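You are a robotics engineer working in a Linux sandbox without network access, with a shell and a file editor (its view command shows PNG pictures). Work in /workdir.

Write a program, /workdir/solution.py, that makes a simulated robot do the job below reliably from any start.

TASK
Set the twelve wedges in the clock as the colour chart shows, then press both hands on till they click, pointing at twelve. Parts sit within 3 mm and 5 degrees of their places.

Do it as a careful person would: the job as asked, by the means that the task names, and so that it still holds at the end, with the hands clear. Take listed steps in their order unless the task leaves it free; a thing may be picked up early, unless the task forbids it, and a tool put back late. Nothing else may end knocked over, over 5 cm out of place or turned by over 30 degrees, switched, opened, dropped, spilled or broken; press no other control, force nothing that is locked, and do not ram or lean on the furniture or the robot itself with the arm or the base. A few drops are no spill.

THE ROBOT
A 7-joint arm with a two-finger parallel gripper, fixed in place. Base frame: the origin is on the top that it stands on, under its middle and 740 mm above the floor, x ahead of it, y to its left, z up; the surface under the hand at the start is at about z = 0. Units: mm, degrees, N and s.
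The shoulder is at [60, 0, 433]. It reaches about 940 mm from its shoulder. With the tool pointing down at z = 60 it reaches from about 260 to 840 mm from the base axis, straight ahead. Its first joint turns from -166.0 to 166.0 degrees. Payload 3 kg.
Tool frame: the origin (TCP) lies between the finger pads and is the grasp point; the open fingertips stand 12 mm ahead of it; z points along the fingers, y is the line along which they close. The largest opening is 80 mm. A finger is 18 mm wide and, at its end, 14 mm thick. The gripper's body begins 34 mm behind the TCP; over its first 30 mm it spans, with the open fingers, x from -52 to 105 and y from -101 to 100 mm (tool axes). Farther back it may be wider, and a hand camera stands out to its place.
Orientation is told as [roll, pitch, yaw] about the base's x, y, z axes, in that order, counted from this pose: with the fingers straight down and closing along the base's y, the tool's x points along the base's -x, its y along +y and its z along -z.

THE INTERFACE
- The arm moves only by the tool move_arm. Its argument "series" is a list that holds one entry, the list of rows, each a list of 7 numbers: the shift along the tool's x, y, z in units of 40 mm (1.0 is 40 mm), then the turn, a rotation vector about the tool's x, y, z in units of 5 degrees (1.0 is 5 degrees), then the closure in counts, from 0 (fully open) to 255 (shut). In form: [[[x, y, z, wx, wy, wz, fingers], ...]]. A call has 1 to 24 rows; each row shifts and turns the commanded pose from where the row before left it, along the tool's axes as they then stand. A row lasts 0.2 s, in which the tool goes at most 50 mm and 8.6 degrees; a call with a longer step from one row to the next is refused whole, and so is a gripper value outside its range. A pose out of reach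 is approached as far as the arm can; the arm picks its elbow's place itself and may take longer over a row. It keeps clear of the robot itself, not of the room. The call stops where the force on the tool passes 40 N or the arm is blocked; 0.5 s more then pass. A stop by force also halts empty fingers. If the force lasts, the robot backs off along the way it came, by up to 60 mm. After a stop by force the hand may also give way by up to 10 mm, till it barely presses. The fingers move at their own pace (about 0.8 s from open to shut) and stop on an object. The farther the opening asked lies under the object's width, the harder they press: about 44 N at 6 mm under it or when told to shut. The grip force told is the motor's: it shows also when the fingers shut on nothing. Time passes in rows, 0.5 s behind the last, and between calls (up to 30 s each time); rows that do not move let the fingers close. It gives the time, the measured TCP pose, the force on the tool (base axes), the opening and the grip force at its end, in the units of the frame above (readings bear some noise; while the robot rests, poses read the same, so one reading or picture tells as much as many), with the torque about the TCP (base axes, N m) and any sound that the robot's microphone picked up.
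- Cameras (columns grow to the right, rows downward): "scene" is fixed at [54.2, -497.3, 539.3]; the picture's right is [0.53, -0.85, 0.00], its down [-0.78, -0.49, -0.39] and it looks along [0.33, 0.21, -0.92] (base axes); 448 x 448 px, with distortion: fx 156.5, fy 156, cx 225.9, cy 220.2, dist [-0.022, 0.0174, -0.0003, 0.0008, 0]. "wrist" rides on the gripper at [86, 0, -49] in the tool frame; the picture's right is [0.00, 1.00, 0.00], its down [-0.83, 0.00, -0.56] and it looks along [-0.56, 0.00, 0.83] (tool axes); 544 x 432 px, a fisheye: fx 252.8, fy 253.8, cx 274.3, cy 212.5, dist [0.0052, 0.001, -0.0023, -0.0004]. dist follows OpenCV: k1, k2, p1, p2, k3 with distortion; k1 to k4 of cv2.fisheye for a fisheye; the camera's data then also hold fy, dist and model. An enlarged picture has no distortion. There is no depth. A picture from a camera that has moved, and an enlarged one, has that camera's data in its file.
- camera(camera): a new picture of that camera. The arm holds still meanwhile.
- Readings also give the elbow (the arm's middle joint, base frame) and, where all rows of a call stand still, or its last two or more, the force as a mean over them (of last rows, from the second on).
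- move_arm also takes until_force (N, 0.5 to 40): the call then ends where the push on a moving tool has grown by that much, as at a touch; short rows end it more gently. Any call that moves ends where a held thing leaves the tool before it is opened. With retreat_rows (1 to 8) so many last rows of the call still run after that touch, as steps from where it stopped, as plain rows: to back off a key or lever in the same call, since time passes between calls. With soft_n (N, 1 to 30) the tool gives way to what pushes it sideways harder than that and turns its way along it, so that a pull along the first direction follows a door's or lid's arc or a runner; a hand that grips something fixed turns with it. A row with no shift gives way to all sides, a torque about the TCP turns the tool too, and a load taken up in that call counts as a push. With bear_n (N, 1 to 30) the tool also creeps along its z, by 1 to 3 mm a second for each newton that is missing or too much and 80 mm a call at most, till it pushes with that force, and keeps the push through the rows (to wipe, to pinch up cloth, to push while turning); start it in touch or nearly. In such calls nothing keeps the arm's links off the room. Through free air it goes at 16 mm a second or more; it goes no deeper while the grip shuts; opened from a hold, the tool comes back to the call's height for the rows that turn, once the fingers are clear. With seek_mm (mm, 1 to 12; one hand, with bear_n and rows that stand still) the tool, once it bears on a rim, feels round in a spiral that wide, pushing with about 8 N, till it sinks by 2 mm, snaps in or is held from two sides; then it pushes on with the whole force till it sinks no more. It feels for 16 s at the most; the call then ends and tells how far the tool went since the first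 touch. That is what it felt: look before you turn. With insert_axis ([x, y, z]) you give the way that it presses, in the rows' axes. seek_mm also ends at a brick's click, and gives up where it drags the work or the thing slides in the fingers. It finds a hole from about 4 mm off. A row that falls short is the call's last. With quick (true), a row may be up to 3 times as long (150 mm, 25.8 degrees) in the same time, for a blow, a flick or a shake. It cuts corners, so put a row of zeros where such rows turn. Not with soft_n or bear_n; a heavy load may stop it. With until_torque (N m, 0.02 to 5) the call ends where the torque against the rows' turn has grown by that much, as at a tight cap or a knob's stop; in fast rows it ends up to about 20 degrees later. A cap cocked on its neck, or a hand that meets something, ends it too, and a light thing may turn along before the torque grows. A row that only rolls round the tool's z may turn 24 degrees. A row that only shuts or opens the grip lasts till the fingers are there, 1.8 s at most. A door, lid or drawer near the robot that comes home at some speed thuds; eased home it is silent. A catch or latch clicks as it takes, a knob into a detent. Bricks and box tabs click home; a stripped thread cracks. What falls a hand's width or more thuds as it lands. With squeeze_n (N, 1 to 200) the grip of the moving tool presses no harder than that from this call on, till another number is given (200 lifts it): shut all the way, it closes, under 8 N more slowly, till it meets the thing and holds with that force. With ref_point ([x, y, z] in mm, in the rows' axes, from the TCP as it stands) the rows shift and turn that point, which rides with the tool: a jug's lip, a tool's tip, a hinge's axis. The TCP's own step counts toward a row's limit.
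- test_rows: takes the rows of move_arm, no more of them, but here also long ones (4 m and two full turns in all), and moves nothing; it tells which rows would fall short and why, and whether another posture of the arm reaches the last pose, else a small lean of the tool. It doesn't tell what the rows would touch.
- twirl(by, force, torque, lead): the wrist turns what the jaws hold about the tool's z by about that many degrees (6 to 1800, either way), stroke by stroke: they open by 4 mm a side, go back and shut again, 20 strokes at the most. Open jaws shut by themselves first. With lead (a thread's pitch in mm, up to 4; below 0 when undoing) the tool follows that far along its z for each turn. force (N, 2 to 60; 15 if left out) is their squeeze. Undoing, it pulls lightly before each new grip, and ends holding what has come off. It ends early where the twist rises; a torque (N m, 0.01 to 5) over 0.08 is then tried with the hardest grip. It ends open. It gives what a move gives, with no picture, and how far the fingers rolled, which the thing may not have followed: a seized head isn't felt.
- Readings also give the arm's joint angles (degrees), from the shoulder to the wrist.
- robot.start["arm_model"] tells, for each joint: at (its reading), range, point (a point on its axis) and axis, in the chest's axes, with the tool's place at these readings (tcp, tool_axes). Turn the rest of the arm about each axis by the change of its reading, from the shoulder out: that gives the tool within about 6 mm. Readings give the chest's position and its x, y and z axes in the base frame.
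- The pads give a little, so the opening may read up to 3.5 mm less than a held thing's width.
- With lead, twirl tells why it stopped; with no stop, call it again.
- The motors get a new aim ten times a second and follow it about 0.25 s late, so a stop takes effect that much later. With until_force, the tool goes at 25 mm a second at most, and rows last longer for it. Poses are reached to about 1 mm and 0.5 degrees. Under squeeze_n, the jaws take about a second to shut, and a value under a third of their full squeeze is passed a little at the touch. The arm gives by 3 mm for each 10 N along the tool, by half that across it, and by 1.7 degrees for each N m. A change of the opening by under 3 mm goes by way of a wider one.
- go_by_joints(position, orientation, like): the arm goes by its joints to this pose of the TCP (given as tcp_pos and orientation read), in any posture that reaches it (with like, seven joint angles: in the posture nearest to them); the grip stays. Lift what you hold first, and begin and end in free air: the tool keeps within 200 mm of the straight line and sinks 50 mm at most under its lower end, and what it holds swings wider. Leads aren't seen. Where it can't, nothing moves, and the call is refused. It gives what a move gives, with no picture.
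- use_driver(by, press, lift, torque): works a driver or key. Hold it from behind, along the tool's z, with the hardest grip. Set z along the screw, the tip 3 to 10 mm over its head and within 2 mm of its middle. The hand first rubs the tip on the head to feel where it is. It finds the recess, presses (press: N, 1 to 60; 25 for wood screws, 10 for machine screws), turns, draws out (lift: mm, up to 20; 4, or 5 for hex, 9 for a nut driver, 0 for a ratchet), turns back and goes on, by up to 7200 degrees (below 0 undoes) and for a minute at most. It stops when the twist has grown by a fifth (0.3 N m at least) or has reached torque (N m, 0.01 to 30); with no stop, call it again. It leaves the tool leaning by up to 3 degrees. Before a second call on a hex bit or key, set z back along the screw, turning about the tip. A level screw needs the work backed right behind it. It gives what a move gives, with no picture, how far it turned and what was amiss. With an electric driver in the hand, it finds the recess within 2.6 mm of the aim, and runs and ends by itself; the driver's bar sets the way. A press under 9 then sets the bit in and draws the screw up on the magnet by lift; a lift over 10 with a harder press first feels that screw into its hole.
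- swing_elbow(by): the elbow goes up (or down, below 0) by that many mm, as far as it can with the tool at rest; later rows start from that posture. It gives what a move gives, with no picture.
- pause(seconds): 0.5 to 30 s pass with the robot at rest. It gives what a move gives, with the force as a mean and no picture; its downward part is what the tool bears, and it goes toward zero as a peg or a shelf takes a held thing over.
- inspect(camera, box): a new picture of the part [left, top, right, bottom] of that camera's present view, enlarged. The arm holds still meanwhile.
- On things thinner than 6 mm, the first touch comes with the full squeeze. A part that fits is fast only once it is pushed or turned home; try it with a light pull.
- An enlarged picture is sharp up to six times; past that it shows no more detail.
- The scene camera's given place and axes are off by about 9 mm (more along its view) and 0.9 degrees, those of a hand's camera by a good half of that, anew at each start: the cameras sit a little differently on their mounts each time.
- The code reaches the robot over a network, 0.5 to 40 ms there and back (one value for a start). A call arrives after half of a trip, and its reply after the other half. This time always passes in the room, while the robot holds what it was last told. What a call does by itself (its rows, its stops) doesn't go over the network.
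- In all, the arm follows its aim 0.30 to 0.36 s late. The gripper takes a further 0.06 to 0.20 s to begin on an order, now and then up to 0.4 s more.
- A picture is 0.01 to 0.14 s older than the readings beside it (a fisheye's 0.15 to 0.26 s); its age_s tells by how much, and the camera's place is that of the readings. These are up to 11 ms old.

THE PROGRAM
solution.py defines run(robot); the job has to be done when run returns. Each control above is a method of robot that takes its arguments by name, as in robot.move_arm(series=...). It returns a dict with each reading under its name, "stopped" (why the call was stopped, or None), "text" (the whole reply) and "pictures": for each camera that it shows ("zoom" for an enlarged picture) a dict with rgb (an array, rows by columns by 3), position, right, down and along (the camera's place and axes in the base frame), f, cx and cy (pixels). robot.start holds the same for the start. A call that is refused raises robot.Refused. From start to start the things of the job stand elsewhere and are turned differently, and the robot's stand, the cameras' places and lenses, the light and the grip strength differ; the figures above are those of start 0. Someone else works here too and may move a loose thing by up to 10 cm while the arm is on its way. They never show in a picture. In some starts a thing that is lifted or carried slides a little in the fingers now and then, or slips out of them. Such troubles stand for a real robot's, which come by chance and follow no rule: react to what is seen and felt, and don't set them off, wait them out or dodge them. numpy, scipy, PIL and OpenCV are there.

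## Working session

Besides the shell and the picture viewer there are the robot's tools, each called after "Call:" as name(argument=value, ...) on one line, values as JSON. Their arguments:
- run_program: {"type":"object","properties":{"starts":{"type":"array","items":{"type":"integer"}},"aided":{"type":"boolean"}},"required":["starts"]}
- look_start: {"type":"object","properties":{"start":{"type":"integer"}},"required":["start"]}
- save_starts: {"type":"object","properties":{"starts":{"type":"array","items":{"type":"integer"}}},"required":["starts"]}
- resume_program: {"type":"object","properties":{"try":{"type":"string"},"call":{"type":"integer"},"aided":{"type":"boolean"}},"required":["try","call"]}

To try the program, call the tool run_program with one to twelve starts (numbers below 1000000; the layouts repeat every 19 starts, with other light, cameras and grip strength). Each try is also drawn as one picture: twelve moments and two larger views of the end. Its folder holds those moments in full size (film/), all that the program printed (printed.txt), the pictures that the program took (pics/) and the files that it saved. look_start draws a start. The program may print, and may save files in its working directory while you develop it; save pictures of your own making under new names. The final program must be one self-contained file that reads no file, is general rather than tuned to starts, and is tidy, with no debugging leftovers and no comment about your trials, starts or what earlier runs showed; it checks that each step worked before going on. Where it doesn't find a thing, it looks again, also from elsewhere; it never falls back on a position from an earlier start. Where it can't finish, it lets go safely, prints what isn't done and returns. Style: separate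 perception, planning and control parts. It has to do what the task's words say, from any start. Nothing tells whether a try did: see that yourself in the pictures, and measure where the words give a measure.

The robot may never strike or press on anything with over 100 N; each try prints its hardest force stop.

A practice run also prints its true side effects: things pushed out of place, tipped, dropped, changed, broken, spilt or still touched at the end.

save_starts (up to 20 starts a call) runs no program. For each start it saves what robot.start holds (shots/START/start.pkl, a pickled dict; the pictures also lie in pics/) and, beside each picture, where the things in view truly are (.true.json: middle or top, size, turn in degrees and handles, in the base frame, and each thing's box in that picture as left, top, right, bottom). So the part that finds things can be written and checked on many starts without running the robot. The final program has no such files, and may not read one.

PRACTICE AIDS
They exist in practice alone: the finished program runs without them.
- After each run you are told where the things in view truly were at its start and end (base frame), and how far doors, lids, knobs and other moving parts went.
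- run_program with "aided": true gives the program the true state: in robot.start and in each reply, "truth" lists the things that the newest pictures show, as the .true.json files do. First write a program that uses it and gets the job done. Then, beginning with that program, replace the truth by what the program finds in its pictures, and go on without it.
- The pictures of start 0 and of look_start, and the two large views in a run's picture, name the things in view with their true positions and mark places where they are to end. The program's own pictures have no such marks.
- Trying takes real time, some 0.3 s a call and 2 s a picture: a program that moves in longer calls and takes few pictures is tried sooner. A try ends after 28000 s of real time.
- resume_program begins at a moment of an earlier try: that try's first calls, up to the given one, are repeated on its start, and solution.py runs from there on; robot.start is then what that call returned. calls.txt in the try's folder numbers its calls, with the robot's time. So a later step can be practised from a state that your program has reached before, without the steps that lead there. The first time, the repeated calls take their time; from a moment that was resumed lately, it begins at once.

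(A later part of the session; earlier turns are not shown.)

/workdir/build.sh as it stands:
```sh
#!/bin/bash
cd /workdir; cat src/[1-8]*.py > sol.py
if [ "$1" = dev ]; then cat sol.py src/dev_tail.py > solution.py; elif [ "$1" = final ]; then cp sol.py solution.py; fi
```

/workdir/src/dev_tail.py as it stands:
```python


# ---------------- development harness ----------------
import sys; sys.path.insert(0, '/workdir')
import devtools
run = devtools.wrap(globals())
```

```bash
cd /workdir && cat src/40_control.py
```

```text
# ======================================================================================
# Control
# ======================================================================================

class Stuck(Exception):
    """A step could not be carried out."""


class Slipped(Exception):
    """The held part has left the fingers."""


class Arm:
    """Moves the arm and the fingers, takes pictures, and keeps the latest readings."""

    def __init__(self, robot, camera):
        self.robot, self.camera = robot, camera
        self.lens = robot.start["pictures"]["wrist"]
        self.held_gap = None
        self.note(robot.start)
        self.aim, self.closure = self.tool, self.closure_for(self.gap)

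    def note(self, reply):
        axes = Rotation.from_euler("xyz", reply["orientation"], degrees=True).as_matrix() @ DOWN
        self.tool, self.gap = frame(axes, reply["tcp_pos"]), reply["finger_gap"]
        self.posture, self.text = np.array(reply["joint angles"]), reply["text"]
        if self.held_gap is not None and self.gap < self.held_gap / 2:
            self.held_gap, self.aim = None, self.tool
            raise Slipped()

    @staticmethod
    def closure_for(gap):
        return int(np.clip(round(255 * (1 - gap / WIDEST_GAP)), 0, 255))

    def rows_through(self, poses, stride):
        rows, last = [], self.aim
        for pose in poses:
            twist = twist_of(inverse(last) @ pose)
            count = int(max(np.linalg.norm(twist[:3]) / stride, np.degrees(np.linalg.norm(twist[3:])) / min(stride, 6))) + 1
            steps = [blend(last, pose, (i + 1) / count) for i in range(count)]
            for step in steps:
                twist, last = twist_of(inverse(last) @ step), step
                rows.append([*(twist[:3] / 40).tolist(), *(np.degrees(twist[3:]) / 5).tolist(), self.closure])
        return rows

    def glide(self, *poses, stride=25.0, touch=None):
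        """Moves in straight lines through the poses. Returns whether it got there without being stopped."""
        rows, options = self.rows_through(poses, stride), {} if touch is None else {"until_force": touch}
        for first in range(0, len(rows), 24):
            reply = self.robot.move_arm(series=[rows[first:first + 24]], **options)
            self.note(reply)
            if reply["stopped"] or "out of reach" in reply["text"]:
                self.aim = self.tool
                return False
        self.aim = poses[-1]
        return True

    def steer(self, *poses, **options):
        """Like glide, but makes up for the offset that is now read between the tool and its aim."""
        offset = inverse(self.tool) @ self.aim
        return self.glide(*(pose @ offset for pose in poses), **options)

    def can_glide(self, *poses):
        return "fall short" not in self.robot.test_rows(series=[self.rows_through(poses, 25.0)[:24]])["text"]

    def swing(self, tool, posture):
        """Goes to the pose by the joints. Returns whether it got there."""
        orientation = Rotation.from_matrix(tool[:3, :3] @ DOWN).as_euler("xyz", degrees=True)
        try:
            reply = self.robot.go_by_joints(position=tool[:3, 3].tolist(), orientation=orientation.tolist(), like=posture.tolist())
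        except self.robot.Refused:
            return False
        self.note(reply)
        arrived = not reply["stopped"] and np.linalg.norm(self.tool[:3, 3] - tool[:3, 3]) < 8
        self.aim = tool if arrived else self.tool
        return arrived

    def open(self, gap=WIDEST_GAP):
        self.held_gap = None
        if self.closure != self.closure_for(gap):
            self.closure = self.closure_for(gap)
            self.glide(self.aim)

    def shut(self, width):
        """Shuts the fingers. Returns whether they hold something of about that width."""
        self.closure = 255
        self.glide(self.aim)
        self.held_gap = self.gap if -5.5 < self.gap - width < 3.5 else None
        return self.held_gap is not None

    def look(self, half=None, lower=0):
        """A wrist picture from rest: the whole view, or so many pixels round a point below its middle, enlarged."""
        self.note(self.robot.pause(seconds=0.8))
        if half is None:
            picture = self.robot.camera(camera="wrist")["pictures"]["wrist"]
        else:
            x, y, half = int(self.lens["cx"]), int(self.lens["cy"]) + lower, int(half)
            picture = self.robot.inspect(camera="wrist", box=[x - half, y - half, x + half, y + half])["pictures"]["zoom"]
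        return View(picture, self.camera, robot_screens(self.tool, self.gap))

    def look_at(self, target, radius):
        distance = np.linalg.norm(apply(self.tool, LENS) - target)
        return self.look(half=min(self.lens["f"] * np.arctan(radius / distance), 150))

    def look_at_fingers(self):
        return self.look(half=125, lower=45)


class Job:
    """The job's steps: map the table, find the parts, fit them one by one, and check the result."""
    ROUNDS_PER_PART = 8

    def __init__(self, robot):
        self.camera = Camera()
        self.arm = Arm(robot, self.camera)
        self.scene = Scene(np.array(robot.start["pictures"]["scene"]["position"]))
        self.planner = Planner(Kinematics(robot.start), self.scene)
        self.parts, self.chart_colours = [], None
        self.held, self.in_hand = None, None
        self.clicked, self.rounds = set(), {}

    # ---- Getting about

    def clouds(self):
        return hand_clouds(self.arm.gap, self.held and self.held.shape, self.in_hand)

    def travel(self, tool):
        """Goes to the pose by a clear path. Returns whether it got there."""
        for _ in range(3):
            stations = self.planner.path(self.arm.posture, tool, self.clouds())
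            if stations and all(self.arm.swing(*station) for station in stations):
                return True
            if not self.back_off():
                break
        return False

    def back_off(self):
        """Draws the hand up and back into freer air. Returns whether it moved."""
        tool, obstacles = self.arm.tool, self.scene.obstacles()
        inward = unit((self.planner.kinematics.shoulder - tool[:3, 3]) * [1, 1, 0])
        ways = [70 * unit(way) for way in (Z, -tool[:3, 2], Z + inward, Z - inward) if tool[2, 3] < 400] + [70 * inward]
        ways.sort(key=lambda way: -round(obstacles.clearance(self.clouds(), [shifted(tool, way)], 30) / 10))
        return any(self.arm.can_glide(shifted(tool, way)) and self.arm.glide(shifted(tool, way), touch=8) for way in ways)

    # ---- Looking

    def views_of(self, target, radius, distance, wishes):
        tools = self.planner.views_of(target, distance, wishes, self.clouds())
        tools.sort(key=lambda tool: self.planner.postures([tool])[0][0, 6])
        if tools and self.arm.posture[6] > self.planner.postures(tools)[0][:, 6].mean():
            tools.reverse()
        return [self.arm.look_at(target, radius) for tool in tools if self.travel(tool)]

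    def overview(self, bearings, lean=8):
        """Whole pictures from high above the table, at these bearings round the robot."""
        views = []
        for bearing in sorted(bearings, reverse=bool(self.arm.posture[0] > np.mean(bearings))):
            above = turn(Z, bearing) @ (350 * X) + self.planner.kinematics.shoulder * [1, 1, 0] + 480 * Z
            if self.travel(frame(turn(Z, bearing) @ turn(Y, lean) @ DOWN, above)):
                views.append(self.arm.look())
        return views

    def map_table(self):
        """Finds the table, the chart and the dial, tunes the camera on the dial and reads the chart."""
        scene, views = self.scene, []
        x, y, z = self.arm.tool[:3, 3]
        inward = min(1, 390 / np.hypot(x, y))
        self.arm.glide(shifted(self.arm.tool, 25 * Z), frame(self.arm.tool[:3, :3], (x * inward, y * inward, max(z + 25, 340))))
        for bearings in ((-90, -45, 0, 45, 90), (-112, -68, -22, 22, 68, 112)):
            views += self.overview(bearings)
            balance_on_table(views, self.camera)
            scene.table = find_table(views)
            scene.chart = None if scene.table is None else find_chart(views, scene.table)
            scene.dial = None if scene.chart is None else find_dial(views, scene.chart_solids())
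            if scene.dial is not None:
                break
        else:
            raise Stuck("the chart and the dial were not both found")
        self.tune_camera()
        scene.table, scene.chart = find_table(views), fit_chart(views, scene.chart).pose
        self.chart_colours = read_chart(views, scene.chart)
        for wishes in ([(0, 34)], [(-40, 34), (40, 34)]):
            if self.chart_colours is None:
                views += self.views_of(apply(scene.chart, CHART_DIAL[:3, 3]), 160, 400, wishes)
                self.chart_colours = read_chart(views, scene.chart)
        if self.chart_colours is None:
            raise Stuck("the chart could not be read")
        return self.map_things(views)

    def tune_camera(self):
        scene, views = self.scene, []
        middle = apply(scene.dial, DIAL_FACE * Z)
        for turned in (0, 30):
            views += self.views_of(middle, 160, 400, [(turned, 0)])
            views += self.views_of(middle, 150, 240, [(turned - 80, 34), (turned, 34), (turned + 80, 34)])
            rough = find_dial(views, scene.chart_solids(), around=middle)
            fit = calibrate_on_dial(views, self.camera, scene.dial if rough is None else rough)
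            if fit.score > 0.75 and len(views) > 2:
                scene.dial = turned_to_twelve(views, fit.pose)
                return
            self.camera.mount, self.camera.lens = np.eye(4), np.zeros(3)
        raise Stuck("the dial could not be measured")

    def map_things(self, views):
        """Maps the boards and the clutter, and returns the spots where parts may lie."""
        scene = self.scene
        screens = scene.chart_solids() + scene.dial_solids()
        scene.boards = find_boards(views, scene.table, screens)
        scene.clutter, spots = find_clutter_and_spots(views, scene.table, screens)
        return spots

    def examine(self, target, radius=160, turned=0):
        """Looks at a place from three sides, and brings all that is known about it up to date."""
        scene = self.scene
        views = self.views_of(np.r_[target[:2], 20], radius, 300, [(turned - 70, 32), (turned + 70, 32), (turned, 0)])
        if len(views) < 2:
            return
        self.follow_dial(views)
        large = scene.large_solids()
        for part in scene.loose + scene.fitted:
            screens = large + scene.part_solids(without=part) + [DIAL_BODY.placed(scene.dial).grown(-0.8)]
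            if sum(view.shows(apply(part.pose, part.shape.corners), screens=large).all() for view in views) >= 2:
                fit = fit_part(views, part.shape, part.pose, (2, 1.2, 0.7), screens=screens)
                if fit.score > 0.6:
                    part.pose = fit.pose
                    scene.enter(part)
                elif fit.count > 25:
                    scene.forget(part)
        self.adopt(find_parts(views, large, scene.loose + scene.fitted))

    def follow_dial(self, views):
        """Measures the dial anew if the pictures show it. Returns False if it is not where it was."""
        scene = self.scene
        screens = scene.large_solids() + [solid for part in scene.loose for solid in part.solids]
        if self.held:
            screens += [solid.placed(self.arm.tool @ self.in_hand).grown(1) for solid in self.held.shape.solids]
        fit = fit_dial(views, scene.dial, scene.fitted, screens)
        if fit.score < 0.7 and fit.count > 20:
            fit = max(fit, fit_dial(views, scene.dial, scene.fitted, screens, (8, 6, 4, 2.5, 1.5, 1, 0.6)), key=lambda f: f.score)
        if fit.score > 0.6 and fit.count > 20:
            scene.move_dial(frame(fit.pose[:3, :3], (*fit.pose[:2, 3], scene.dial[2, 3])))
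        return fit.score > 0.6 or fit.count <= 20

    def find_dial_again(self):
        scene = self.scene
        for turned in (0, 40):
            middle = apply(scene.dial, DIAL_FACE * Z)
            views = self.views_of(middle, 260, 400, [(turned, 0), (turned + 90, 12)])
            rough = find_dial(views, scene.chart_solids(), around=middle) if views else None
            if rough is not None:
                fit = fit_dial(views, turned_to_twelve(views, rough), scene.fitted, (), (6, 4, 2.5, 1.5, 1, 0.6))
                if fit.score > 0.6:
                    return scene.move_dial(frame(fit.pose[:3, :3], (*fit.pose[:2, 3], scene.dial[2, 3])))
        raise Stuck("the dial was not found again")

    def missing(self):
        return [part for part in self.parts if part not in self.scene.loose + self.scene.fitted and part is not self.held]

    def adopt(self, found):
        """Takes newly seen parts as the ones that were lost, by shape and colour, or else as new ones."""
        found = sorted(found, key=lambda part: -part.score)
        for shape, count in ((WEDGE, 12), (HOUR_HAND, 1), (MINUTE_HAND, 1)):
            seen, lost = ([part for part in parts if part.shape is shape] for parts in (found, self.missing()))
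            pairs = [(i, j, 0.0) for i, j in zip(range(len(seen)), range(len(lost)))]
            if shape is WEDGE:
                pairs = match_colours(seen, [np.median(part.colours, axis=0) for part in lost])
            taken = {i: lost[j] for i, j, gap in pairs if gap < 0.12}
            for i, part in enumerate(seen):
                if i in taken:
                    taken[i].pose = part.pose
                    self.scene.enter(taken[i])
                elif part.colours and sum(other.shape is shape for other in self.parts) < count:
                    self.parts.append(part)
                    self.scene.enter(part)
        wedges = [part for part in self.parts if part.shape is WEDGE]
        if not any(part.on_dial is not None for part in wedges):
            for i, j, _ in match_colours(wedges, self.chart_colours):
                wedges[i].hour = HOURS[j]

    def all_found(self):
        return len(self.parts) == 14 and not self.missing()

    def visit(self, spots, turned=0):
        """Examines the spots that no known part accounts for, a group at a time, until all parts are found."""
        while not self.all_found():
            known = [part.middle[:2] for part in self.scene.loose + self.scene.fitted]
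            spots = [spot for spot in spots if all(np.linalg.norm(spot[:2] - other) > 32 for other in known)]
            if not spots:
                return
            group = [spots[0]]
            for spot in sorted(spots[1:], key=lambda spot: np.linalg.norm(spot - spots[0])):
                if cv2.minEnclosingCircle(np.float32(group + [spot])[:, :2].copy())[1] < 100:
                    group.append(spot)
            middle, radius = cv2.minEnclosingCircle(np.float32(group)[:, :2].copy())
            self.examine(np.array(middle), max(radius + 60, 110), turned)
            spots = [spot for spot in spots if not any(spot is member for member in group)]

    def search(self, spots=()):
        """Looks for the parts that are not known: at the spots given, then all over the table."""
        self.visit(list(spots))
        for turned, bearings in ((35, (-90, -45, 0, 45, 90)), (-35, (-112, -68, -22, 22, 68, 112))):
            if self.all_found():
                return
            views = self.overview(bearings, lean=12)
            chart = find_chart(views, self.scene.table)
            self.scene.chart = self.scene.chart if chart is None else chart
            if not self.follow_dial(views):
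                self.find_dial_again()
            self.visit(self.map_things(views) + [apply(self.scene.dial, 14 * Z + offset) for offset in (60 * X, -60 * X)], turned)

    def look_for_lost(self, place):
        self.examine(place, 190)
        if self.missing():
            self.examine(place, 260, turned=35)
        self.search()

    # ---- Handling

    def still_there(self, part):
        """Checks from just above a part that it lies where it was seen, and sharpens its pose."""
        view, screens = self.arm.look_at_fingers(), self.scene.large_solids() + self.scene.part_solids(without=part)
        fit = fit_part([view], part.shape, part.pose, (2, 1.2, 0.7), springs(0.3, 0.7), screens)
        if fit.count < 10:
            return True
        if fit.score > 0.55:
            part.pose = fit.pose
        return fit.score > 0.55

    def pick_up(self, part, pick):
        """Takes the part. Returns whether it is in the fingers; if not, its place has been looked at again."""
        arm = self.arm
        arm.open(max(pick.opening, arm.gap))
        if not self.travel(pick.before):
            return False
        if self.still_there(part):
            tool = part.pose @ pick.grip.tool
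            arm.open(pick.opening)
            arm.glide(shifted(tool, pick.before[:3, 3] - pick.tool[:3, 3]), tool, stride=5, touch=5)
            if np.linalg.norm(arm.tool[:3, 3] - tool[:3, 3]) < 2.5 and arm.shut(pick.grip.width):
                self.held, self.in_hand = part, inverse(arm.tool) @ part.pose
                self.in_hand = blend(self.in_hand, inverse(pick.grip.tool), 0.5)
                self.scene.forget(part)
                arm.glide(shifted(arm.aim, 0.2 * pick.lift), shifted(arm.aim, pick.lift), stride=12)
                return True
            arm.open(pick.opening)
            arm.glide(pick.before, stride=12)
        arm.open()
        self.look_for_lost(part.middle)
        return False

    def measure_held(self, view):
        fit = fit_held(view, self.held.shape, self.arm.tool, self.in_hand, ())
        if fit.score > 0.5:
            self.in_hand = fit.pose
        return fit.score > 0.5

    def let_go(self, put):
        """Opens the fingers and draws them straight up."""
        part, self.held = self.held, None
        part.pose = self.arm.tool @ self.in_hand
        self.arm.open(put.opening)
        self.arm.glide(shifted(self.arm.aim, 8 * Z), shifted(self.arm.aim, self.planner.HOVER * Z), stride=8)
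        return part

    def lay_down(self):
        """Lays the held part on a free spot and looks how it has come to lie."""
        arm = self.arm
        self.measure_held(arm.look_at_fingers())
        put = self.planner.plan_laying(self.held, self.in_hand, arm.gap + 0.7, arm.tool[:3, 3])
        if put is None or not self.travel(put.above):
            raise Stuck(f"no place was found to lay the {self.held.name} down")
        arm.glide(shifted(put.tool, -4 * Z), stride=4, touch=3)
        part = self.let_go(put)
        self.look_for_lost(part.middle)

    def plan_seating(self):
        part = self.held
        goals = [self.scene.seat(part) @ symmetry for symmetry in part.shape.symmetries]
        goal = min(goals, key=lambda goal: lean_of(goal @ inverse(self.in_hand)))
        return self.planner.put_at(part, goal, self.in_hand, self.arm.gap + 0.7)

    def height_over(self, put):
        return self.arm.tool[2, 3] - put.tool[2, 3]

    def lower_into(self, put, entry, aside):
        """Comes down in stages, each setting right what the readings show, until it touches."""
        arm, goal = self.arm, shifted(put.tool, aside)
        stops = [entry + 7, entry + 2] if self.height_over(put) > entry + 9 else [entry + 2]
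        for height in stops:
            midway = (self.height_over(put) + height) / 2
            if not arm.steer(shifted(goal, midway * Z), shifted(goal, height * Z), stride=4, touch=4):
                return
        arm.steer(shifted(goal, (entry + 1.2) * Z), shifted(goal, -2 * Z), stride=1.5, touch=4)

    def press_home(self, put, force):
        """Pushes on straight down. Returns whether a click was heard."""
        self.arm.glide(shifted(self.arm.tool, -(self.height_over(put) + 3 + 0.3 * force) * Z), stride=1.0, touch=force)
        return heard_click(self.arm.text)

    def seat_held(self):
        """Fits the held part to the dial; where that fails, lays it down."""
        arm, part = self.arm, self.held
        entry = DIAL_FACE - POCKET_FLOOR + 0.5 if part.shape is WEDGE else HUB_HEIGHT
        for aside in at_height([(0, 0), (0, 0), *circle(0.8, 4), *circle(1.4, 4)[::-1]], 0):
            put = self.plan_seating()
            if put is None or not (self.is_over(put) or self.travel(put.above)):
                break
            view = arm.look_at_fingers()
            if not self.measure_held(view):
                break
            if not self.follow_dial([view]):
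                self.find_dial_again()
                continue
            put = self.plan_seating()
            if put is None:
                break
            if not self.is_over(put):
                continue
            self.lower_into(put, entry, aside)
            if self.settle(put):
                return self.check_seated(self.let_go(put))
            arm.glide(shifted(arm.tool, (self.planner.HOVER - self.height_over(put)) * Z), stride=10)
        self.lay_down()

    def is_over(self, put):
        error = twist_of(inverse(put.above) @ self.arm.tool)
        return np.linalg.norm(error[:3]) < 12 and np.degrees(np.linalg.norm(error[3:])) < 12

    def settle(self, put):
        """After the first touch, pushes the held part the rest of the way. Returns whether it is home."""
        if self.held.shape is WEDGE:
            if 1.2 < self.height_over(put) < 4:
                self.press_home(put, 6)
            return self.height_over(put) < 2.5
        clicked = heard_click(self.arm.text)
        for force in (6, 10, 16, 24):
            if not clicked and self.height_over(put) < (9 if force < 12 else 5):
                clicked = self.press_home(put, force)
        if clicked:
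            self.clicked.add(self.held)
        return clicked or self.height_over(put) < 1.2

    def check_seated(self, part):
        """Looks from above whether the part that was just let go sits in its place."""
        scene = self.scene
        scene.loose.append(part)
        view = self.arm.look_at_fingers()
        self.follow_dial([view])
        screens = scene.part_solids(without=part) + [DIAL_BODY.placed(scene.dial).grown(-0.8)]
        fit = fit_part([view], part.shape, scene.seat(part), (2, 1.2, 0.7), springs((1, 1, 0.3), (0.5, 0.5, 2)), screens)
        part.pose = fit.pose
        scene.enter(part)
        if fit.score < 0.6 or part not in scene.fitted:
            self.look_for_lost(part.middle)

    # ---- The job

    def next_step(self, parts):
        """The part to handle next, its pick, and whether that leads straight to its seat."""
        planner = self.planner
        parts = sorted(parts, key=lambda part: (self.rounds.get(part, 0) // 2, not planner.is_cramped(part), part.hour))
        for part in parts:
            plan = planner.plan_fitting(part)
            if plan:
                return part, plan[0], True
            plan = planner.is_cramped(part) and planner.plan_shifting(part)
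            if plan:
                return part, plan[0], False
        for part in parts:
            plan = planner.plan_shifting(part)
            if plan:
                return part, plan[0], False
        return None

    def fit_all(self, shape):
        """Fits the loose parts of one kind, as far as that can be done."""
        while True:
            parts = [part for part in self.scene.loose if part.shape is shape and self.rounds.get(part, 0) < self.ROUNDS_PER_PART]
            step = self.next_step(parts)
            if step is None:
                return
            part, pick, straight = step
            self.rounds[part] = self.rounds.get(part, 0) + 1
            try:
                if self.pick_up(part, pick):
                    self.seat_held() if straight else self.lay_down()
            except Slipped:
                print(f"The {part.name} slipped out of the fingers.")
                self.held, place = None, self.arm.tool[:3, 3]
                self.back_off()
                self.arm.open()
                self.look_for_lost(place)

    def is_done(self, shape):
        return sum(part.shape is shape for part in self.scene.fitted) == (12 if shape is WEDGE else 1)

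    def fit_and_check(self, *shapes):
        for _ in range(3):
            for shape in shapes:
                if shape is not MINUTE_HAND or self.is_done(HOUR_HAND):
                    self.fit_all(shape)
            self.arm.open()
            self.examine(self.scene.dial[:3, 3], 150)
            if all(map(self.is_done, shapes)):
                return
            self.search()

    def work(self):
        self.search(self.map_table())
        self.fit_and_check(WEDGE)
        self.fit_and_check(WEDGE, HOUR_HAND, MINUTE_HAND)

    def finish(self):
        """Lets go of anything still held where it cannot fall, and takes the hand clear."""
        arm = self.arm
        if arm.held_gap is not None:
            arm.glide(shifted(arm.tool, -arm.tool[2, 3] * Z), stride=5, touch=3)
            self.held = None
            arm.open(arm.gap + 8)
        if arm.tool[2, 3] < 150:
            self.back_off()
        arm.open()

    def report(self):
        fitted = {part.name: self.scene.misfit(part) for part in self.scene.fitted}
        names = [f"wedge {hour}" for hour in HOURS] + [HOUR_HAND.name, MINUTE_HAND.name]
        undone = [f"{name} is not in its place" for name in names if name not in fitted]
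        undone += [f"{part.name} was not heard to click" for part in self.scene.fitted
                   if part.shape is not WEDGE and part not in self.clicked]
        if undone:
            print("Not done: " + "; ".join(undone) + ".")
        else:
            distance, degrees = np.max(list(fitted.values()), axis=0)
            print(f"Done: all parts sit within {distance:.1f} mm and {degrees:.1f} degrees of their places; both hands clicked.")


def heard_click(text):
    return any(line.startswith("heard") and ("snap" in line or "click" in line) for line in text.splitlines())


def run(robot):
    job = Job(robot)
    try:
        job.work()
    except (Stuck, robot.Refused) as reason:
        print(f"Stopped early: {reason}.")
    with contextlib.suppress(Slipped, robot.Refused):
        job.finish()
    job.report()
```

```bash
cd /workdir && ./build.sh dev && python -c "import solution" && echo ok
```

```text
ok
```

Call:
run_program(starts=[0,3,7,9], aided=true)

```text
start 0: the program ran to its end; ended at 265 s after 154 calls; force stops 0; side effects: none; picture: runs/013_start0/film.png
truly, at the start (base frame, mm): clock dial middle [310.0, -214.0, 25.0], turned -96.0 degrees; yellow wedge middle [179.0, -529.0, 16.0], turned -5.0 degrees; orange wedge middle [266.0, -15.0, 19.0], turned 151.0 degrees; red wedge middle [328.0, -636.0, 11.0], turned 90.0 degrees; pink wedge middle [317.0, 77.0, 19.0], turned -86.0 degrees; purple wedge middle [234.0, 191.0, 15.0], turned 173.0 degrees; blue wedge middle [310.0, -427.0, 19.0], turned -92.0 degrees; teal wedge middle [368.0, 3.0, 19.0], turned 126.0 degrees; green wedge middle [145.0, -429.0, 11.0], turned 147.0 degrees; brown wedge middle [246.0, 96.0, 19.0], turned 128.0 degrees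; black wedge middle [299.0, -502.0, 19.0], turned -32.0 degrees; grey wedge middle [308.0, 144.0, 19.0], turned -80.0 degrees; white wedge middle [100.0, -612.0, 11.0], turned -99.0 degrees; hour hand middle [371.0, 123.0, 14.0], turned 125.0 degrees; minute hand middle [373.0, -559.0, 15.0], turned -151.0 degrees; wedge board middle [315.0, -495.0, 4.0], turned -90.0 degrees
truly, at the end (base frame, mm): clock dial middle [310.0, -214.0, 25.0], turned -96.0 degrees; yellow wedge middle [179.0, -529.0, 16.0], turned -5.0 degrees; orange wedge middle [375.0, -267.0, 31.0], turned -126.0 degrees; red wedge middle [328.0, -636.0, 11.0], turned 90.0 degrees; pink wedge middle [317.0, 77.0, 19.0], turned -86.0 degrees; purple wedge middle [234.0, 191.0, 15.0], turned 173.0 degrees; blue wedge middle [310.0, -427.0, 19.0], turned -92.0 degrees; teal wedge middle [368.0, 3.0, 19.0], turned 126.0 degrees; green wedge middle [120.0, -340.0, 11.0], turned -71.0 degrees; brown wedge middle [246.0, 96.0, 19.0], turned 128.0 degrees; black wedge middle [299.0, -502.0, 19.0], turned -32.0 degrees; grey wedge middle [308.0, 144.0, 19.0], turned -80.0 degrees; white wedge middle [100.0, -612.0, 11.0], turned -99.0 degrees; hour hand middle [371.0, 123.0, 14.0], turned 125.0 degrees; minute hand middle [373.0, -559.0, 15.0], turned -151.0 degrees; wedge board middle [315.0, -495.0, 4.0], turned -90.0 degrees
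Stopped early: dev limit.
Not done: wedge 2 is not in its place; wedge 3 is not in its place; wedge 4 is not in its place; wedge 5 is not in its place; wedge 6 is not in its place; wedge 7 is not in its place; wedge 8 is not in its place; wedge 9 is not in its place; wedge 10 is not in its place; wedge 11 is not in its place; wedge 12 is not in its place; hour hand is not in its place; minute hand is not in its place.
calls 154 sim 265 real 288 cpu 39

start 3: the program ran to its end; ended at 262 s after 158 calls; force stops 0; side effects: none; picture: runs/013_start3/film.png
truly, at the start (base frame, mm): clock dial middle [353.0, 193.0, 25.0], turned -141.0 degrees; yellow wedge middle [220.0, -131.0, 19.0], turned 117.0 degrees; orange wedge middle [583.0, 249.0, 19.0], turned -129.0 degrees; red wedge middle [368.0, -347.0, 11.0], turned 162.0 degrees; pink wedge middle [688.0, 242.0, 19.0], turned -138.0 degrees; purple wedge middle [758.0, 398.0, 11.0], turned -19.0 degrees; blue wedge middle [373.0, -125.0, 19.0], turned -132.0 degrees; teal wedge middle [661.0, 163.0, 19.0], turned 88.0 degrees; green wedge middle [335.0, -68.0, 19.0], turned 166.0 degrees; brown wedge middle [631.0, 297.0, 19.0], turned -141.0 degrees; black wedge middle [293.0, -145.0, 19.0], turned -127.0 degrees; grey wedge middle [787.0, 323.0, 14.0], turned 79.0 degrees; white wedge middle [243.0, -318.0, 11.0], turned 19.0 degrees; hour hand middle [764.0, 234.0, 14.0], turned -49.0 degrees; minute hand middle [549.0, -235.0, 7.0], turned 54.0 degrees; wedge board middle [692.0, 238.0, 4.0], turned -134.0 degrees
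truly, at the end (base frame, mm): clock dial middle [388.0, 154.0, 25.0], turned -140.0 degrees; yellow wedge middle [220.0, -131.0, 19.0], turned 117.0 degrees; orange wedge middle [396.0, 69.0, 31.0], turned -170.0 degrees; red wedge middle [349.0, 74.0, 31.0], turned 160.0 degrees; pink wedge middle [310.0, 102.0, 31.0], turned 129.0 degrees; purple wedge middle [758.0, 398.0, 11.0], turned -19.0 degrees; blue wedge middle [373.0, -125.0, 19.0], turned -132.0 degrees; teal wedge middle [661.0, 163.0, 19.0], turned 88.0 degrees; green wedge middle [335.0, -68.0, 19.0], turned 166.0 degrees; brown wedge middle [631.0, 297.0, 19.0], turned -141.0 degrees; black wedge middle [293.0, -145.0, 19.0], turned -127.0 degrees; grey wedge middle [787.0, 323.0, 14.0], turned 79.0 degrees; hour hand middle [764.0, 234.0, 14.0], turned -49.0 degrees; minute hand middle [549.0, -235.0, 7.0], turned 54.0 degrees; wedge board middle [297.0, -149.0, 4.0], turned -135.0 degrees; wedge board middle [692.0, 238.0, 4.0], turned -134.0 degrees
Stopped early: dev limit.
Not done: wedge 4 is not in its place; wedge 5 is not in its place; wedge 6 is not in its place; wedge 7 is not in its place; wedge 8 is not in its place; wedge 9 is not in its place; wedge 10 is not in its place; wedge 11 is not in its place; wedge 12 is not in its place; hour hand is not in its place; minute hand is not in its place.
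calls 158 sim 262 real 312 cpu 33

start 7: the program ran to its end; ended at 302 s after 169 calls; force stops 0; side effects: none; picture: runs/013_start7/film.png
truly, at the start (base frame, mm): clock dial middle [370.0, 34.0, 25.0], turned 142.0 degrees; yellow wedge middle [146.0, -160.0, 19.0], turned 177.0 degrees; orange wedge middle [514.0, 189.0, 19.0], turned -130.0 degrees; red wedge middle [208.0, -321.0, 19.0], turned -21.0 degrees; pink wedge middle [648.0, 198.0, 19.0], turned -126.0 degrees; purple wedge middle [693.0, 340.0, 11.0], turned 121.0 degrees; blue wedge middle [328.0, -212.0, 19.0], turned 137.0 degrees; teal wedge middle [576.0, 110.0, 19.0], turned -21.0 degrees; green wedge middle [199.0, -95.0, 19.0], turned -112.0 degrees; brown wedge middle [562.0, 237.0, 19.0], turned -142.0 degrees; black wedge middle [271.0, -261.0, 19.0], turned 73.0 degrees; grey wedge middle [750.0, 262.0, 11.0], turned 46.0 degrees; white wedge middle [69.0, -262.0, 11.0], turned 107.0 degrees; hour hand middle [723.0, 139.0, 14.0], turned 143.0 degrees; minute hand middle [501.0, -357.0, 7.0], turned -13.0 degrees; colour chart middle [799.0, -16.0, 133.0], turned -141.0 degrees
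truly, at the end (base frame, mm): clock dial middle [370.0, 34.0, 25.0], turned 142.0 degrees; yellow wedge middle [146.0, -160.0, 19.0], turned 177.0 degrees; orange wedge middle [291.0, 7.0, 31.0], turned 112.0 degrees; red wedge middle [284.0, 55.0, 31.0], turned 82.0 degrees; pink wedge middle [648.0, 198.0, 19.0], turned -126.0 degrees; purple wedge middle [693.0, 340.0, 11.0], turned 121.0 degrees; blue wedge middle [328.0, -212.0, 19.0], turned 137.0 degrees; teal wedge middle [576.0, 110.0, 19.0], turned -21.0 degrees; green wedge middle [199.0, -95.0, 19.0], turned -112.0 degrees; brown wedge middle [562.0, 237.0, 19.0], turned -142.0 degrees; black wedge middle [271.0, -261.0, 19.0], turned 73.0 degrees; grey wedge middle [750.0, 262.0, 11.0], turned 46.0 degrees; white wedge middle [69.0, -262.0, 11.0], turned 107.0 degrees; hour hand middle [723.0, 139.0, 14.0], turned 143.0 degrees; minute hand middle [501.0, -357.0, 7.0], turned -13.0 degrees; wedge board middle [226.0, -219.0, 4.0], turned -135.0 degrees
Stopped early: dev limit.
Not done: wedge 3 is not in its place; wedge 4 is not in its place; wedge 5 is not in its place; wedge 6 is not in its place; wedge 7 is not in its place; wedge 8 is not in its place; wedge 9 is not in its place; wedge 10 is not in its place; wedge 11 is not in its place; wedge 12 is not in its place; hour hand is not in its place; minute hand is not in its place.
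calls 169 sim 302 real 318 cpu 45

start 9: the program ran to its end; ended at 426 s after 265 calls; force stops 0; side effects: none; picture: runs/013_start9/film.png
truly, at the start (base frame, mm): clock dial middle [356.0, -85.0, 25.0], turned -131.0 degrees; yellow wedge middle [132.0, -213.0, 19.0], turned 72.0 degrees; orange wedge middle [446.0, 139.0, 19.0], turned -138.0 degrees; red wedge middle [87.0, -441.0, 11.0], turned 86.0 degrees; pink wedge middle [548.0, 116.0, 19.0], turned -147.0 degrees; purple wedge middle [556.0, 204.0, 19.0], turned -58.0 degrees; blue wedge middle [199.0, -241.0, 19.0], turned -138.0 degrees; teal wedge middle [494.0, 75.0, 19.0], turned -145.0 degrees; green wedge middle [178.0, -167.0, 19.0], turned -146.0 degrees; brown wedge middle [500.0, 180.0, 19.0], turned -150.0 degrees; black wedge middle [150.0, -289.0, 19.0], turned -128.0 degrees; grey wedge middle [667.0, 157.0, 15.0], turned -157.0 degrees; white wedge middle [26.0, -323.0, 17.0], turned 128.0 degrees; hour hand middle [649.0, 20.0, 14.0], turned -119.0 degrees; minute hand middle [265.0, -348.0, 22.0], turned 28.0 degrees; wedge board middle [153.0, -292.0, 4.0], turned -136.0 degrees
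truly, at the end (base frame, mm): clock dial middle [356.0, -86.0, 25.0], turned -131.0 degrees; yellow wedge middle [132.0, -213.0, 19.0], turned 72.0 degrees; orange wedge middle [221.0, -461.0, 11.0], turned -95.0 degrees; red wedge middle [331.0, -170.0, 31.0], turned 169.0 degrees; pink wedge middle [548.0, 116.0, 19.0], turned -147.0 degrees; purple wedge middle [556.0, 204.0, 19.0], turned -58.0 degrees; blue wedge middle [199.0, -241.0, 19.0], turned -138.0 degrees; teal wedge middle [494.0, 75.0, 19.0], turned -145.0 degrees; green wedge middle [178.0, -167.0, 19.0], turned -146.0 degrees; brown wedge middle [500.0, 180.0, 19.0], turned -150.0 degrees; black wedge middle [150.0, -289.0, 19.0], turned -128.0 degrees; grey wedge middle [667.0, 157.0, 15.0], turned -157.0 degrees; white wedge middle [26.0, -323.0, 17.0], turned 128.0 degrees; hour hand middle [649.0, 20.0, 14.0], turned -119.0 degrees; minute hand middle [265.0, -348.0, 22.0], turned 28.0 degrees; wedge board middle [153.0, -292.0, 4.0], turned -136.0 degrees
Stopped early: dev limit.
Not done: wedge 1 is not in its place; wedge 3 is not in its place; wedge 4 is not in its place; wedge 5 is not in its place; wedge 6 is not in its place; wedge 7 is not in its place; wedge 8 is not in its place; wedge 9 is not in its place; wedge 10 is not in its place; wedge 11 is not in its place; wedge 12 is not in its place; hour hand is not in its place; minute hand is not in its place.
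calls 265 sim 426 real 494 cpu 50
```

```bash
cd /workdir && cut -c1-260 runs/013_start0/trace.txt; echo; cut -c1-260 runs/013_start3/trace.txt
```

```text
  30    45    55   <tune_camera [  1.52  -0.67 -10.23  -0.09  -0.14   0.47] [-0.8  2.5  1.7] dial [ 2.998e+02 -2.126e+02  1.000e-01] -6.4
  30    45    58 >search [[ 327. -637.   14.],[ 102. -610.   14.],[ 315. -430.   14.],[321.  77.  14.],[231. 185.  14.],[ 177. -523.   14.]]
  30    45    58 >examine [ 349.1 -573.3] 144.95 0
  39    61    74   <fit_dial Fit(0.00,0) d[0. 0. 0. 0.]
  39    61    77   <find_parts wed[ 328. -636.   11.]t1s0.96 wed[ 299. -502.   19.]t0s0.95 min[ 363. -541.   13.]t2s0.94
  39    61    77 >examine [ 121.5 -523. ] 149.16 0
  46    73    89 >back_off 
  48    76    90   <back_off True
  48    76    91 >back_off 
  50    80    93   <back_off True
  50    80    93 >back_off 
  52    83    96   <back_off True
  52    83    96   <travel FAILED [   1.2 -505.5  198.3]
  52    83    96   <fit_dial Fit(0.00,0) d[0. 0. 0. 0.]
  52    83    97   <find_parts wed[ 146. -429.   10.]t1s0.93 wed[ 179. -529.   15.]t29s0.95
  52    83    97 >examine [ 315. -430.] 110 0
  61    96   111   <fit_dial Fit(0.98,114) d[ 0.42 -0.1  -0.01  0.1 ]
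  61    96   113   <find_parts wed[ 310. -427.   18.]t0s0.94
  61    96   113 >examine [322.5  57.5] 153.94 0
  70   110   126   <fit_dial Fit(0.98,80) d[-1.46  0.35  0.   -0.15]
  70   110   131   <find_parts wed[318.  78.  38.]t5s0.59 wed[265. -14.  18.]t3s0.94 wed[368.   3.  18.]t2s0.93 wed[317.  77.  18.]t0s0.83 wed[308. 146.  17.]t6s0.77 wed[246.  96.  18.]t2s0.81 hou[383. 131.  13.]t1s0.94
  70   110   131 >examine [231. 185.] 110 0
  79   126   145   <fit_dial Fit(0.00,0) d[0. 0. 0. 0.]
  79   126   147   <find_parts wed[234. 191.  15.]t11s0.88
  79   126   150   <next_step [wedge 7,Pick(w44 open64 lean29 at[ 140. -425.   21.]),True]
  79   126   150 >pick_up wedge 7 Pick(w44 open64 lean29 at[ 140. -425.   21.])
  85   141   161   <fit_part Fit(0.94,44) d[ 0.37 -0.2   0.09  0.57  0.36 -0.13]
  88   147   164   <shut True gap 42.9 for 43.7
  89   149   167   <pick_up True
  92   156   175   <fit_held Fit(0.92,41) d[-0.28  0.03 -1.48 -0.2   1.38 -0.33]
  92   156   175   <fit_dial Fit(0.97,108) d[ 0.81 -0.11  0.01  0.03]
  92   156   175 >lay_down 
  94   158   178   <fit_held Fit(0.93,41) d[-0.07 -0.    0.1  -0.1   0.02 -0.13]
  96   164   185   ~move_arm stopped in row 11: the force on the tool changed by as much as was ask  [121.0, -345.6, 20.9] F[0.3, -0.2, 1.7]
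  98   168   188 >look_for_lost [ 119.5 -340.6   10.9]
  98   168   188 >examine [ 119.5 -340.6   10.9] 190
 108   183   202   <fit_dial Fit(0.99,661) d[ 0.21 -0.62 -0.09  0.09]
 108   183   205   <find_parts wed[ 119. -339.   10.]t2s0.93 min[ 370. -303.   17.]t42s0.64 hou[ 315. -316.   17.]t50s0.55
 108   183   205 >search 
 108   183   206   <next_step [wedge 7,Pick(w44 open64 lean31 at[ 121. -345.   21.]),True]
 108   183   206 >pick_up wedge 7 Pick(w44 open64 lean31 at[ 121. -345.   21.])
 112   192   213   <fit_part Fit(0.92,44) d[ 0.32 -0.28  0.    0.14  0.12 -0.13]
 114   197   216   <shut True gap 43.3 for 43.7
 115   199   219   <pick_up True
 118   203   226   <fit_held Fit(0.93,43) d[ 0.71  0.24 -0.76 -1.48  0.13 -0.74]
 118   203   226   <fit_dial Fit(0.97,108) d[-0.49  0.27  0.01 -0.09]
 118   203   226 >lay_down 
 120   205   229   <fit_held Fit(0.94,43) d[ 0.07  0.07 -0.05 -0.16  0.01 -0.21]
 122   211   235   ~move_arm stopped in row 12: the force on the tool changed by as much as was ask  [122.0, -347.5, 22.2] F[-0.2, -0.6, 1.0]
 124   214   238 >look_for_lost [ 120.  -340.8   11.9]
 124   214   238 >examine [ 120.  -340.8   11.9] 190
 134   229   253   <fit_dial Fit(0.99,663) d[ 0.65 -0.29 -0.11  0.08]
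 134   229   255   <find_parts wed[ 120. -340.   10.]t1s0.95 min[ 369. -302.   16.]t43s0.62
 134   229   255 >search 
 134   229   257   <next_step [wedge 1,Pick(w44 open64 lean25 at[271. -17.  32.]),True]
 134   229   257 >pick_up wedge 1 Pick(w44 open64 lean25 at[271. -17.  32.])
 138   239   264   <fit_part Fit(0.86,50) d[-0.17  0.3   0.25 -0.14 -0.1   0.01]
 140   244   267   <shut True gap 43.0 for 43.7
 141   246   269   <pick_up True
 144   250   275   <fit_held Fit(0.96,43) d[ 1.38  0.2  -1.07 -0.51 -3.79 -0.47]
 144   250   275   <fit_dial Fit(0.97,102) d[-0.26  0.95  0.02 -0.02]
 147   256   281   ~move_arm stopped in row 8: the force on the tool changed by as much as was aske  [378.9, -262.4, 43.9] F[-1.4, 0.0, 0.6]
 147   256   281   <lower_into err[ 0.34 -0.05  0.78] rot[-0.25  0.12 -0.19] lean26 aside[0. 0.]
 147   256   281   <settle True h0.8
 151   260   285   <fit_dial Fit(0.97,126) d[ 0.08 -0.08  0.   -0.02]
 151   260   285   <fit_part Fit(0.96,38) d[ 0.07  0.19 -0.06 -0.05  0.04  0.14]
 151   260   285   <check_seated wedge 1 fitted=True [ 0.07  0.19 -0.06 -0.05  0.04  0.14]
 151   260   285 >back_off 
 153   264   288   <back_off True
 154   265   288 end

  29    44    57   <tune_camera [2.09 2.89 1.68 0.43 0.26 0.06] [-0.2  4.1  1.4] dial [346.8 201.    0.4] -50.8
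  29    44    60 >search [[690. 242.  14.],[756. 401.  14.],[588. 248.  14.],[ 366. -349.   14.],[786. 323.  14.],[ 381. -130.   14.]]
  29    44    60 >examine [670.5 237.5] 143.17 0
  38    60    75   <fit_dial Fit(0.00,0) d[0. 0. 0. 0.]
  38    60    82   <find_parts wed[688. 242.  19.]t1s0.78 wed[584. 249.  18.]t1s0.83 wed[631. 297.  19.]t0s0.87 wed[661. 163.  19.]t0s0.90 hou[755. 225.  13.]t1s0.93 wed[788. 323.  13.]t16s0.84
  38    60    82 >examine [756. 401.] 110 0
  47    78   101   <fit_dial Fit(0.00,0) d[0. 0. 0. 0.]
  47    78   104   <find_parts wed[759. 397.  11.]t2s0.83
  47    78   104 >examine [ 304.5 -331. ] 124.08 0
  57    97   123   <fit_dial Fit(0.00,0) d[0. 0. 0. 0.]
  57    97   124   <find_parts wed[ 368. -347.   11.]t1s0.95 wed[ 244. -318.   11.]t0s0.93
  57    97   124 >examine [ 298.5 -131.5] 142.51 0
  66   111   137   <fit_dial Fit(0.95,328) d[ 0.53 -1.22 -0.01  0.05]
  66   111   139   <find_parts wed[ 220. -130.   18.]t2s0.78 wed[336. -68.  18.]t1s0.83 wed[ 374. -124.   18.]t3s0.85 wed[ 294. -145.   18.]t2s0.92
  66   111   139 >examine [751.5 108.5] 110 0
  76   128   154   <fit_dial Fit(0.00,0) d[0. 0. 0. 0.]
  76   128   155   <find_parts 
  76   128   155 >examine [ 558. -241.] 110 0
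  85   142   168   <fit_dial Fit(0.00,0) d[0. 0. 0. 0.]
  85   142   171   <find_parts min[ 566. -247.    5.]t2s0.83
  85   142   173   <next_step [wedge 1,Pick(w44 open64 lean1 at[584. 249.  29.]),True]
  85   142   173 >pick_up wedge 1 Pick(w44 open64 lean1 at[584. 249.  29.])
  88   150   179   <fit_part Fit(0.94,57) d[-0.27  0.15  0.43  0.41 -0.33  0.55]
  91   156   184   <shut True gap 43.1 for 43.7
  92   159   186   <pick_up True
  95   162   192   <fit_held Fit(0.94,40) d[-0.    0.21 -0.91  0.59  2.35  0.36]
  95   162   192   <fit_dial Fit(0.08,73) d[-0.05  1.86  0.   -1.52]
  95   162   192   <fit_dial Fit(0.09,69) d[ 0.31 -1.25 -0.   -2.51]
  95   162   192 >find_dial_again 
 101   172   207   <fit_dial Fit(0.88,891) d[-0.45 -0.41 -0.05 -0.04]
 104   178   215   <fit_held Fit(0.92,42) d[-0.08 -0.31  6.31  0.23 -0.37  0.66]
 104   178   215   <fit_dial Fit(0.96,66) d[-0.26  0.25  0.02  0.14]
 107   183   221   ~move_arm stopped in row 8: the force on the tool changed by as much as was aske  [395.9, 69.4, 49.7] F[-0.6, 0.3, 0.3]
 107   183   221   <lower_into err[-1.06  0.09  1.74] rot[-0.   -0.08  0.31] lean2 aside[0. 0.]
 108   184   223   ~move_arm stopped in row 4: the force on the tool changed by as much as was aske  [396.1, 69.2, 49.6] F[-1.3, -0.7, 1.5]
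 108   184   223   <settle True h1.6
 112   188   228   <fit_dial Fit(0.96,98) d[0.01 0.21 0.03 0.02]
 112   188   228   <fit_part Fit(0.91,42) d[ 0.16 -0.53 -0.16 -0.14  0.14  0.9 ]
 112   188   228   <check_seated wedge 1 fitted=True [ 0.16 -0.53 -0.16 -0.14  0.14  0.9 ]
 112   188   229   <next_step [wedge 2,Pick(w44 open64 lean1 at[ 368. -347.   22.]),True]
 112   188   229 >pick_up wedge 2 Pick(w44 open64 lean1 at[ 368. -347.   22.])
 116   195   234   <fit_part Fit(0.96,57) d[-0.02  0.03  0.27  0.2  -0.01  0.08]
 118   200   239   <shut True gap 43.1 for 43.7
 119   202   241   <pick_up True
 123   207   250   <fit_held Fit(0.97,40) d[-0.28  0.06 -1.09  0.22  2.35  0.67]
 123   207   250   <fit_dial Fit(0.95,72) d[0.26 0.23 0.01 0.12]
 126   212   256   ~move_arm stopped in row 5: the force on the tool changed by as much as was aske  [350.3, 74.6, 47.0] F[0.4, -0.3, -0.1]
 126   212   256   <lower_into err[0.52 0.59 6.  ] rot[ 0.35 -0.11 -0.16] lean2 aside[0. 0.]
 126   212   256   <settle False h6.0
 129   215   260   <fit_held Fit(0.93,40) d[-0.19  0.04  0.42 -0.23 -1.54 -0.29]
 129   215   260   <fit_dial Fit(0.96,72) d[-0.14 -0.14  0.02  0.02]
 132   221   266   ~move_arm stopped in row 8: the force on the tool changed by as much as was aske  [349.5, 73.9, 41.5] F[-0.7, 0.1, -1.2]
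 132   221   266   <lower_into err[ 0.12 -0.12  0.08] rot[ 0.13 -0.25  0.07] lean1 aside[0. 0.]
 132   221   266   <settle True h0.1
 136   225   271   <fit_dial Fit(0.92,71) d[ 0.06  0.19  0.01 -0.15]
 136   225   271   <fit_part Fit(0.91,42) d[ 0.15  0.1  -0.09 -0.28  0.2   0.58]
 136   225   271   <check_seated wedge 2 fitted=True [ 0.15  0.1  -0.09 -0.28  0.2   0.58]
 136   225   272   <next_step [wedge 3,Pick(w44 open64 lean14 at[691. 244.  31.]),True]
 136   225   272 >pick_up wedge 3 Pick(w44 open64 lean14 at[691. 244.  31.])
 141   234   279   <fit_part Fit(0.89,52) d[-0.36  0.45  0.2   0.26 -0.08  0.13]
 143   239   283   <shut True gap 43.0 for 43.7
 144   241   285   <pick_up True
 148   248   294   <fit_held Fit(0.94,45) d[ 1.19  0.49 -0.63 -0.84 -1.03 -0.45]
 148   248   294   <fit_dial Fit(0.95,70) d[ 0.23 -0.19  0.01 -0.09]
 151   253   302   ~move_arm stopped in row 8: the force on the tool changed by as much as was aske  [312.9, 98.5, 43.9] F[0.2, 0.2, 0.6]
 151   253   302   <lower_into err[-0.02  0.27  0.89] rot[-0.07  0.27  0.13] lean16 aside[0. 0.]
 151   253   302   <settle True h0.9
 155   258   307   <fit_dial Fit(0.93,56) d[ 0.22 -0.1   0.01 -0.02]
 155   258   307   <fit_part Fit(0.90,40) d[-0.09  0.21 -0.03 -0.03  0.07 -0.62]
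 155   258   307   <check_seated wedge 3 fitted=True [-0.09  0.21 -0.03 -0.03  0.07 -0.62]
 155   258   307 >back_off 
 157   261   310   <back_off True
 158   262   312 end
```

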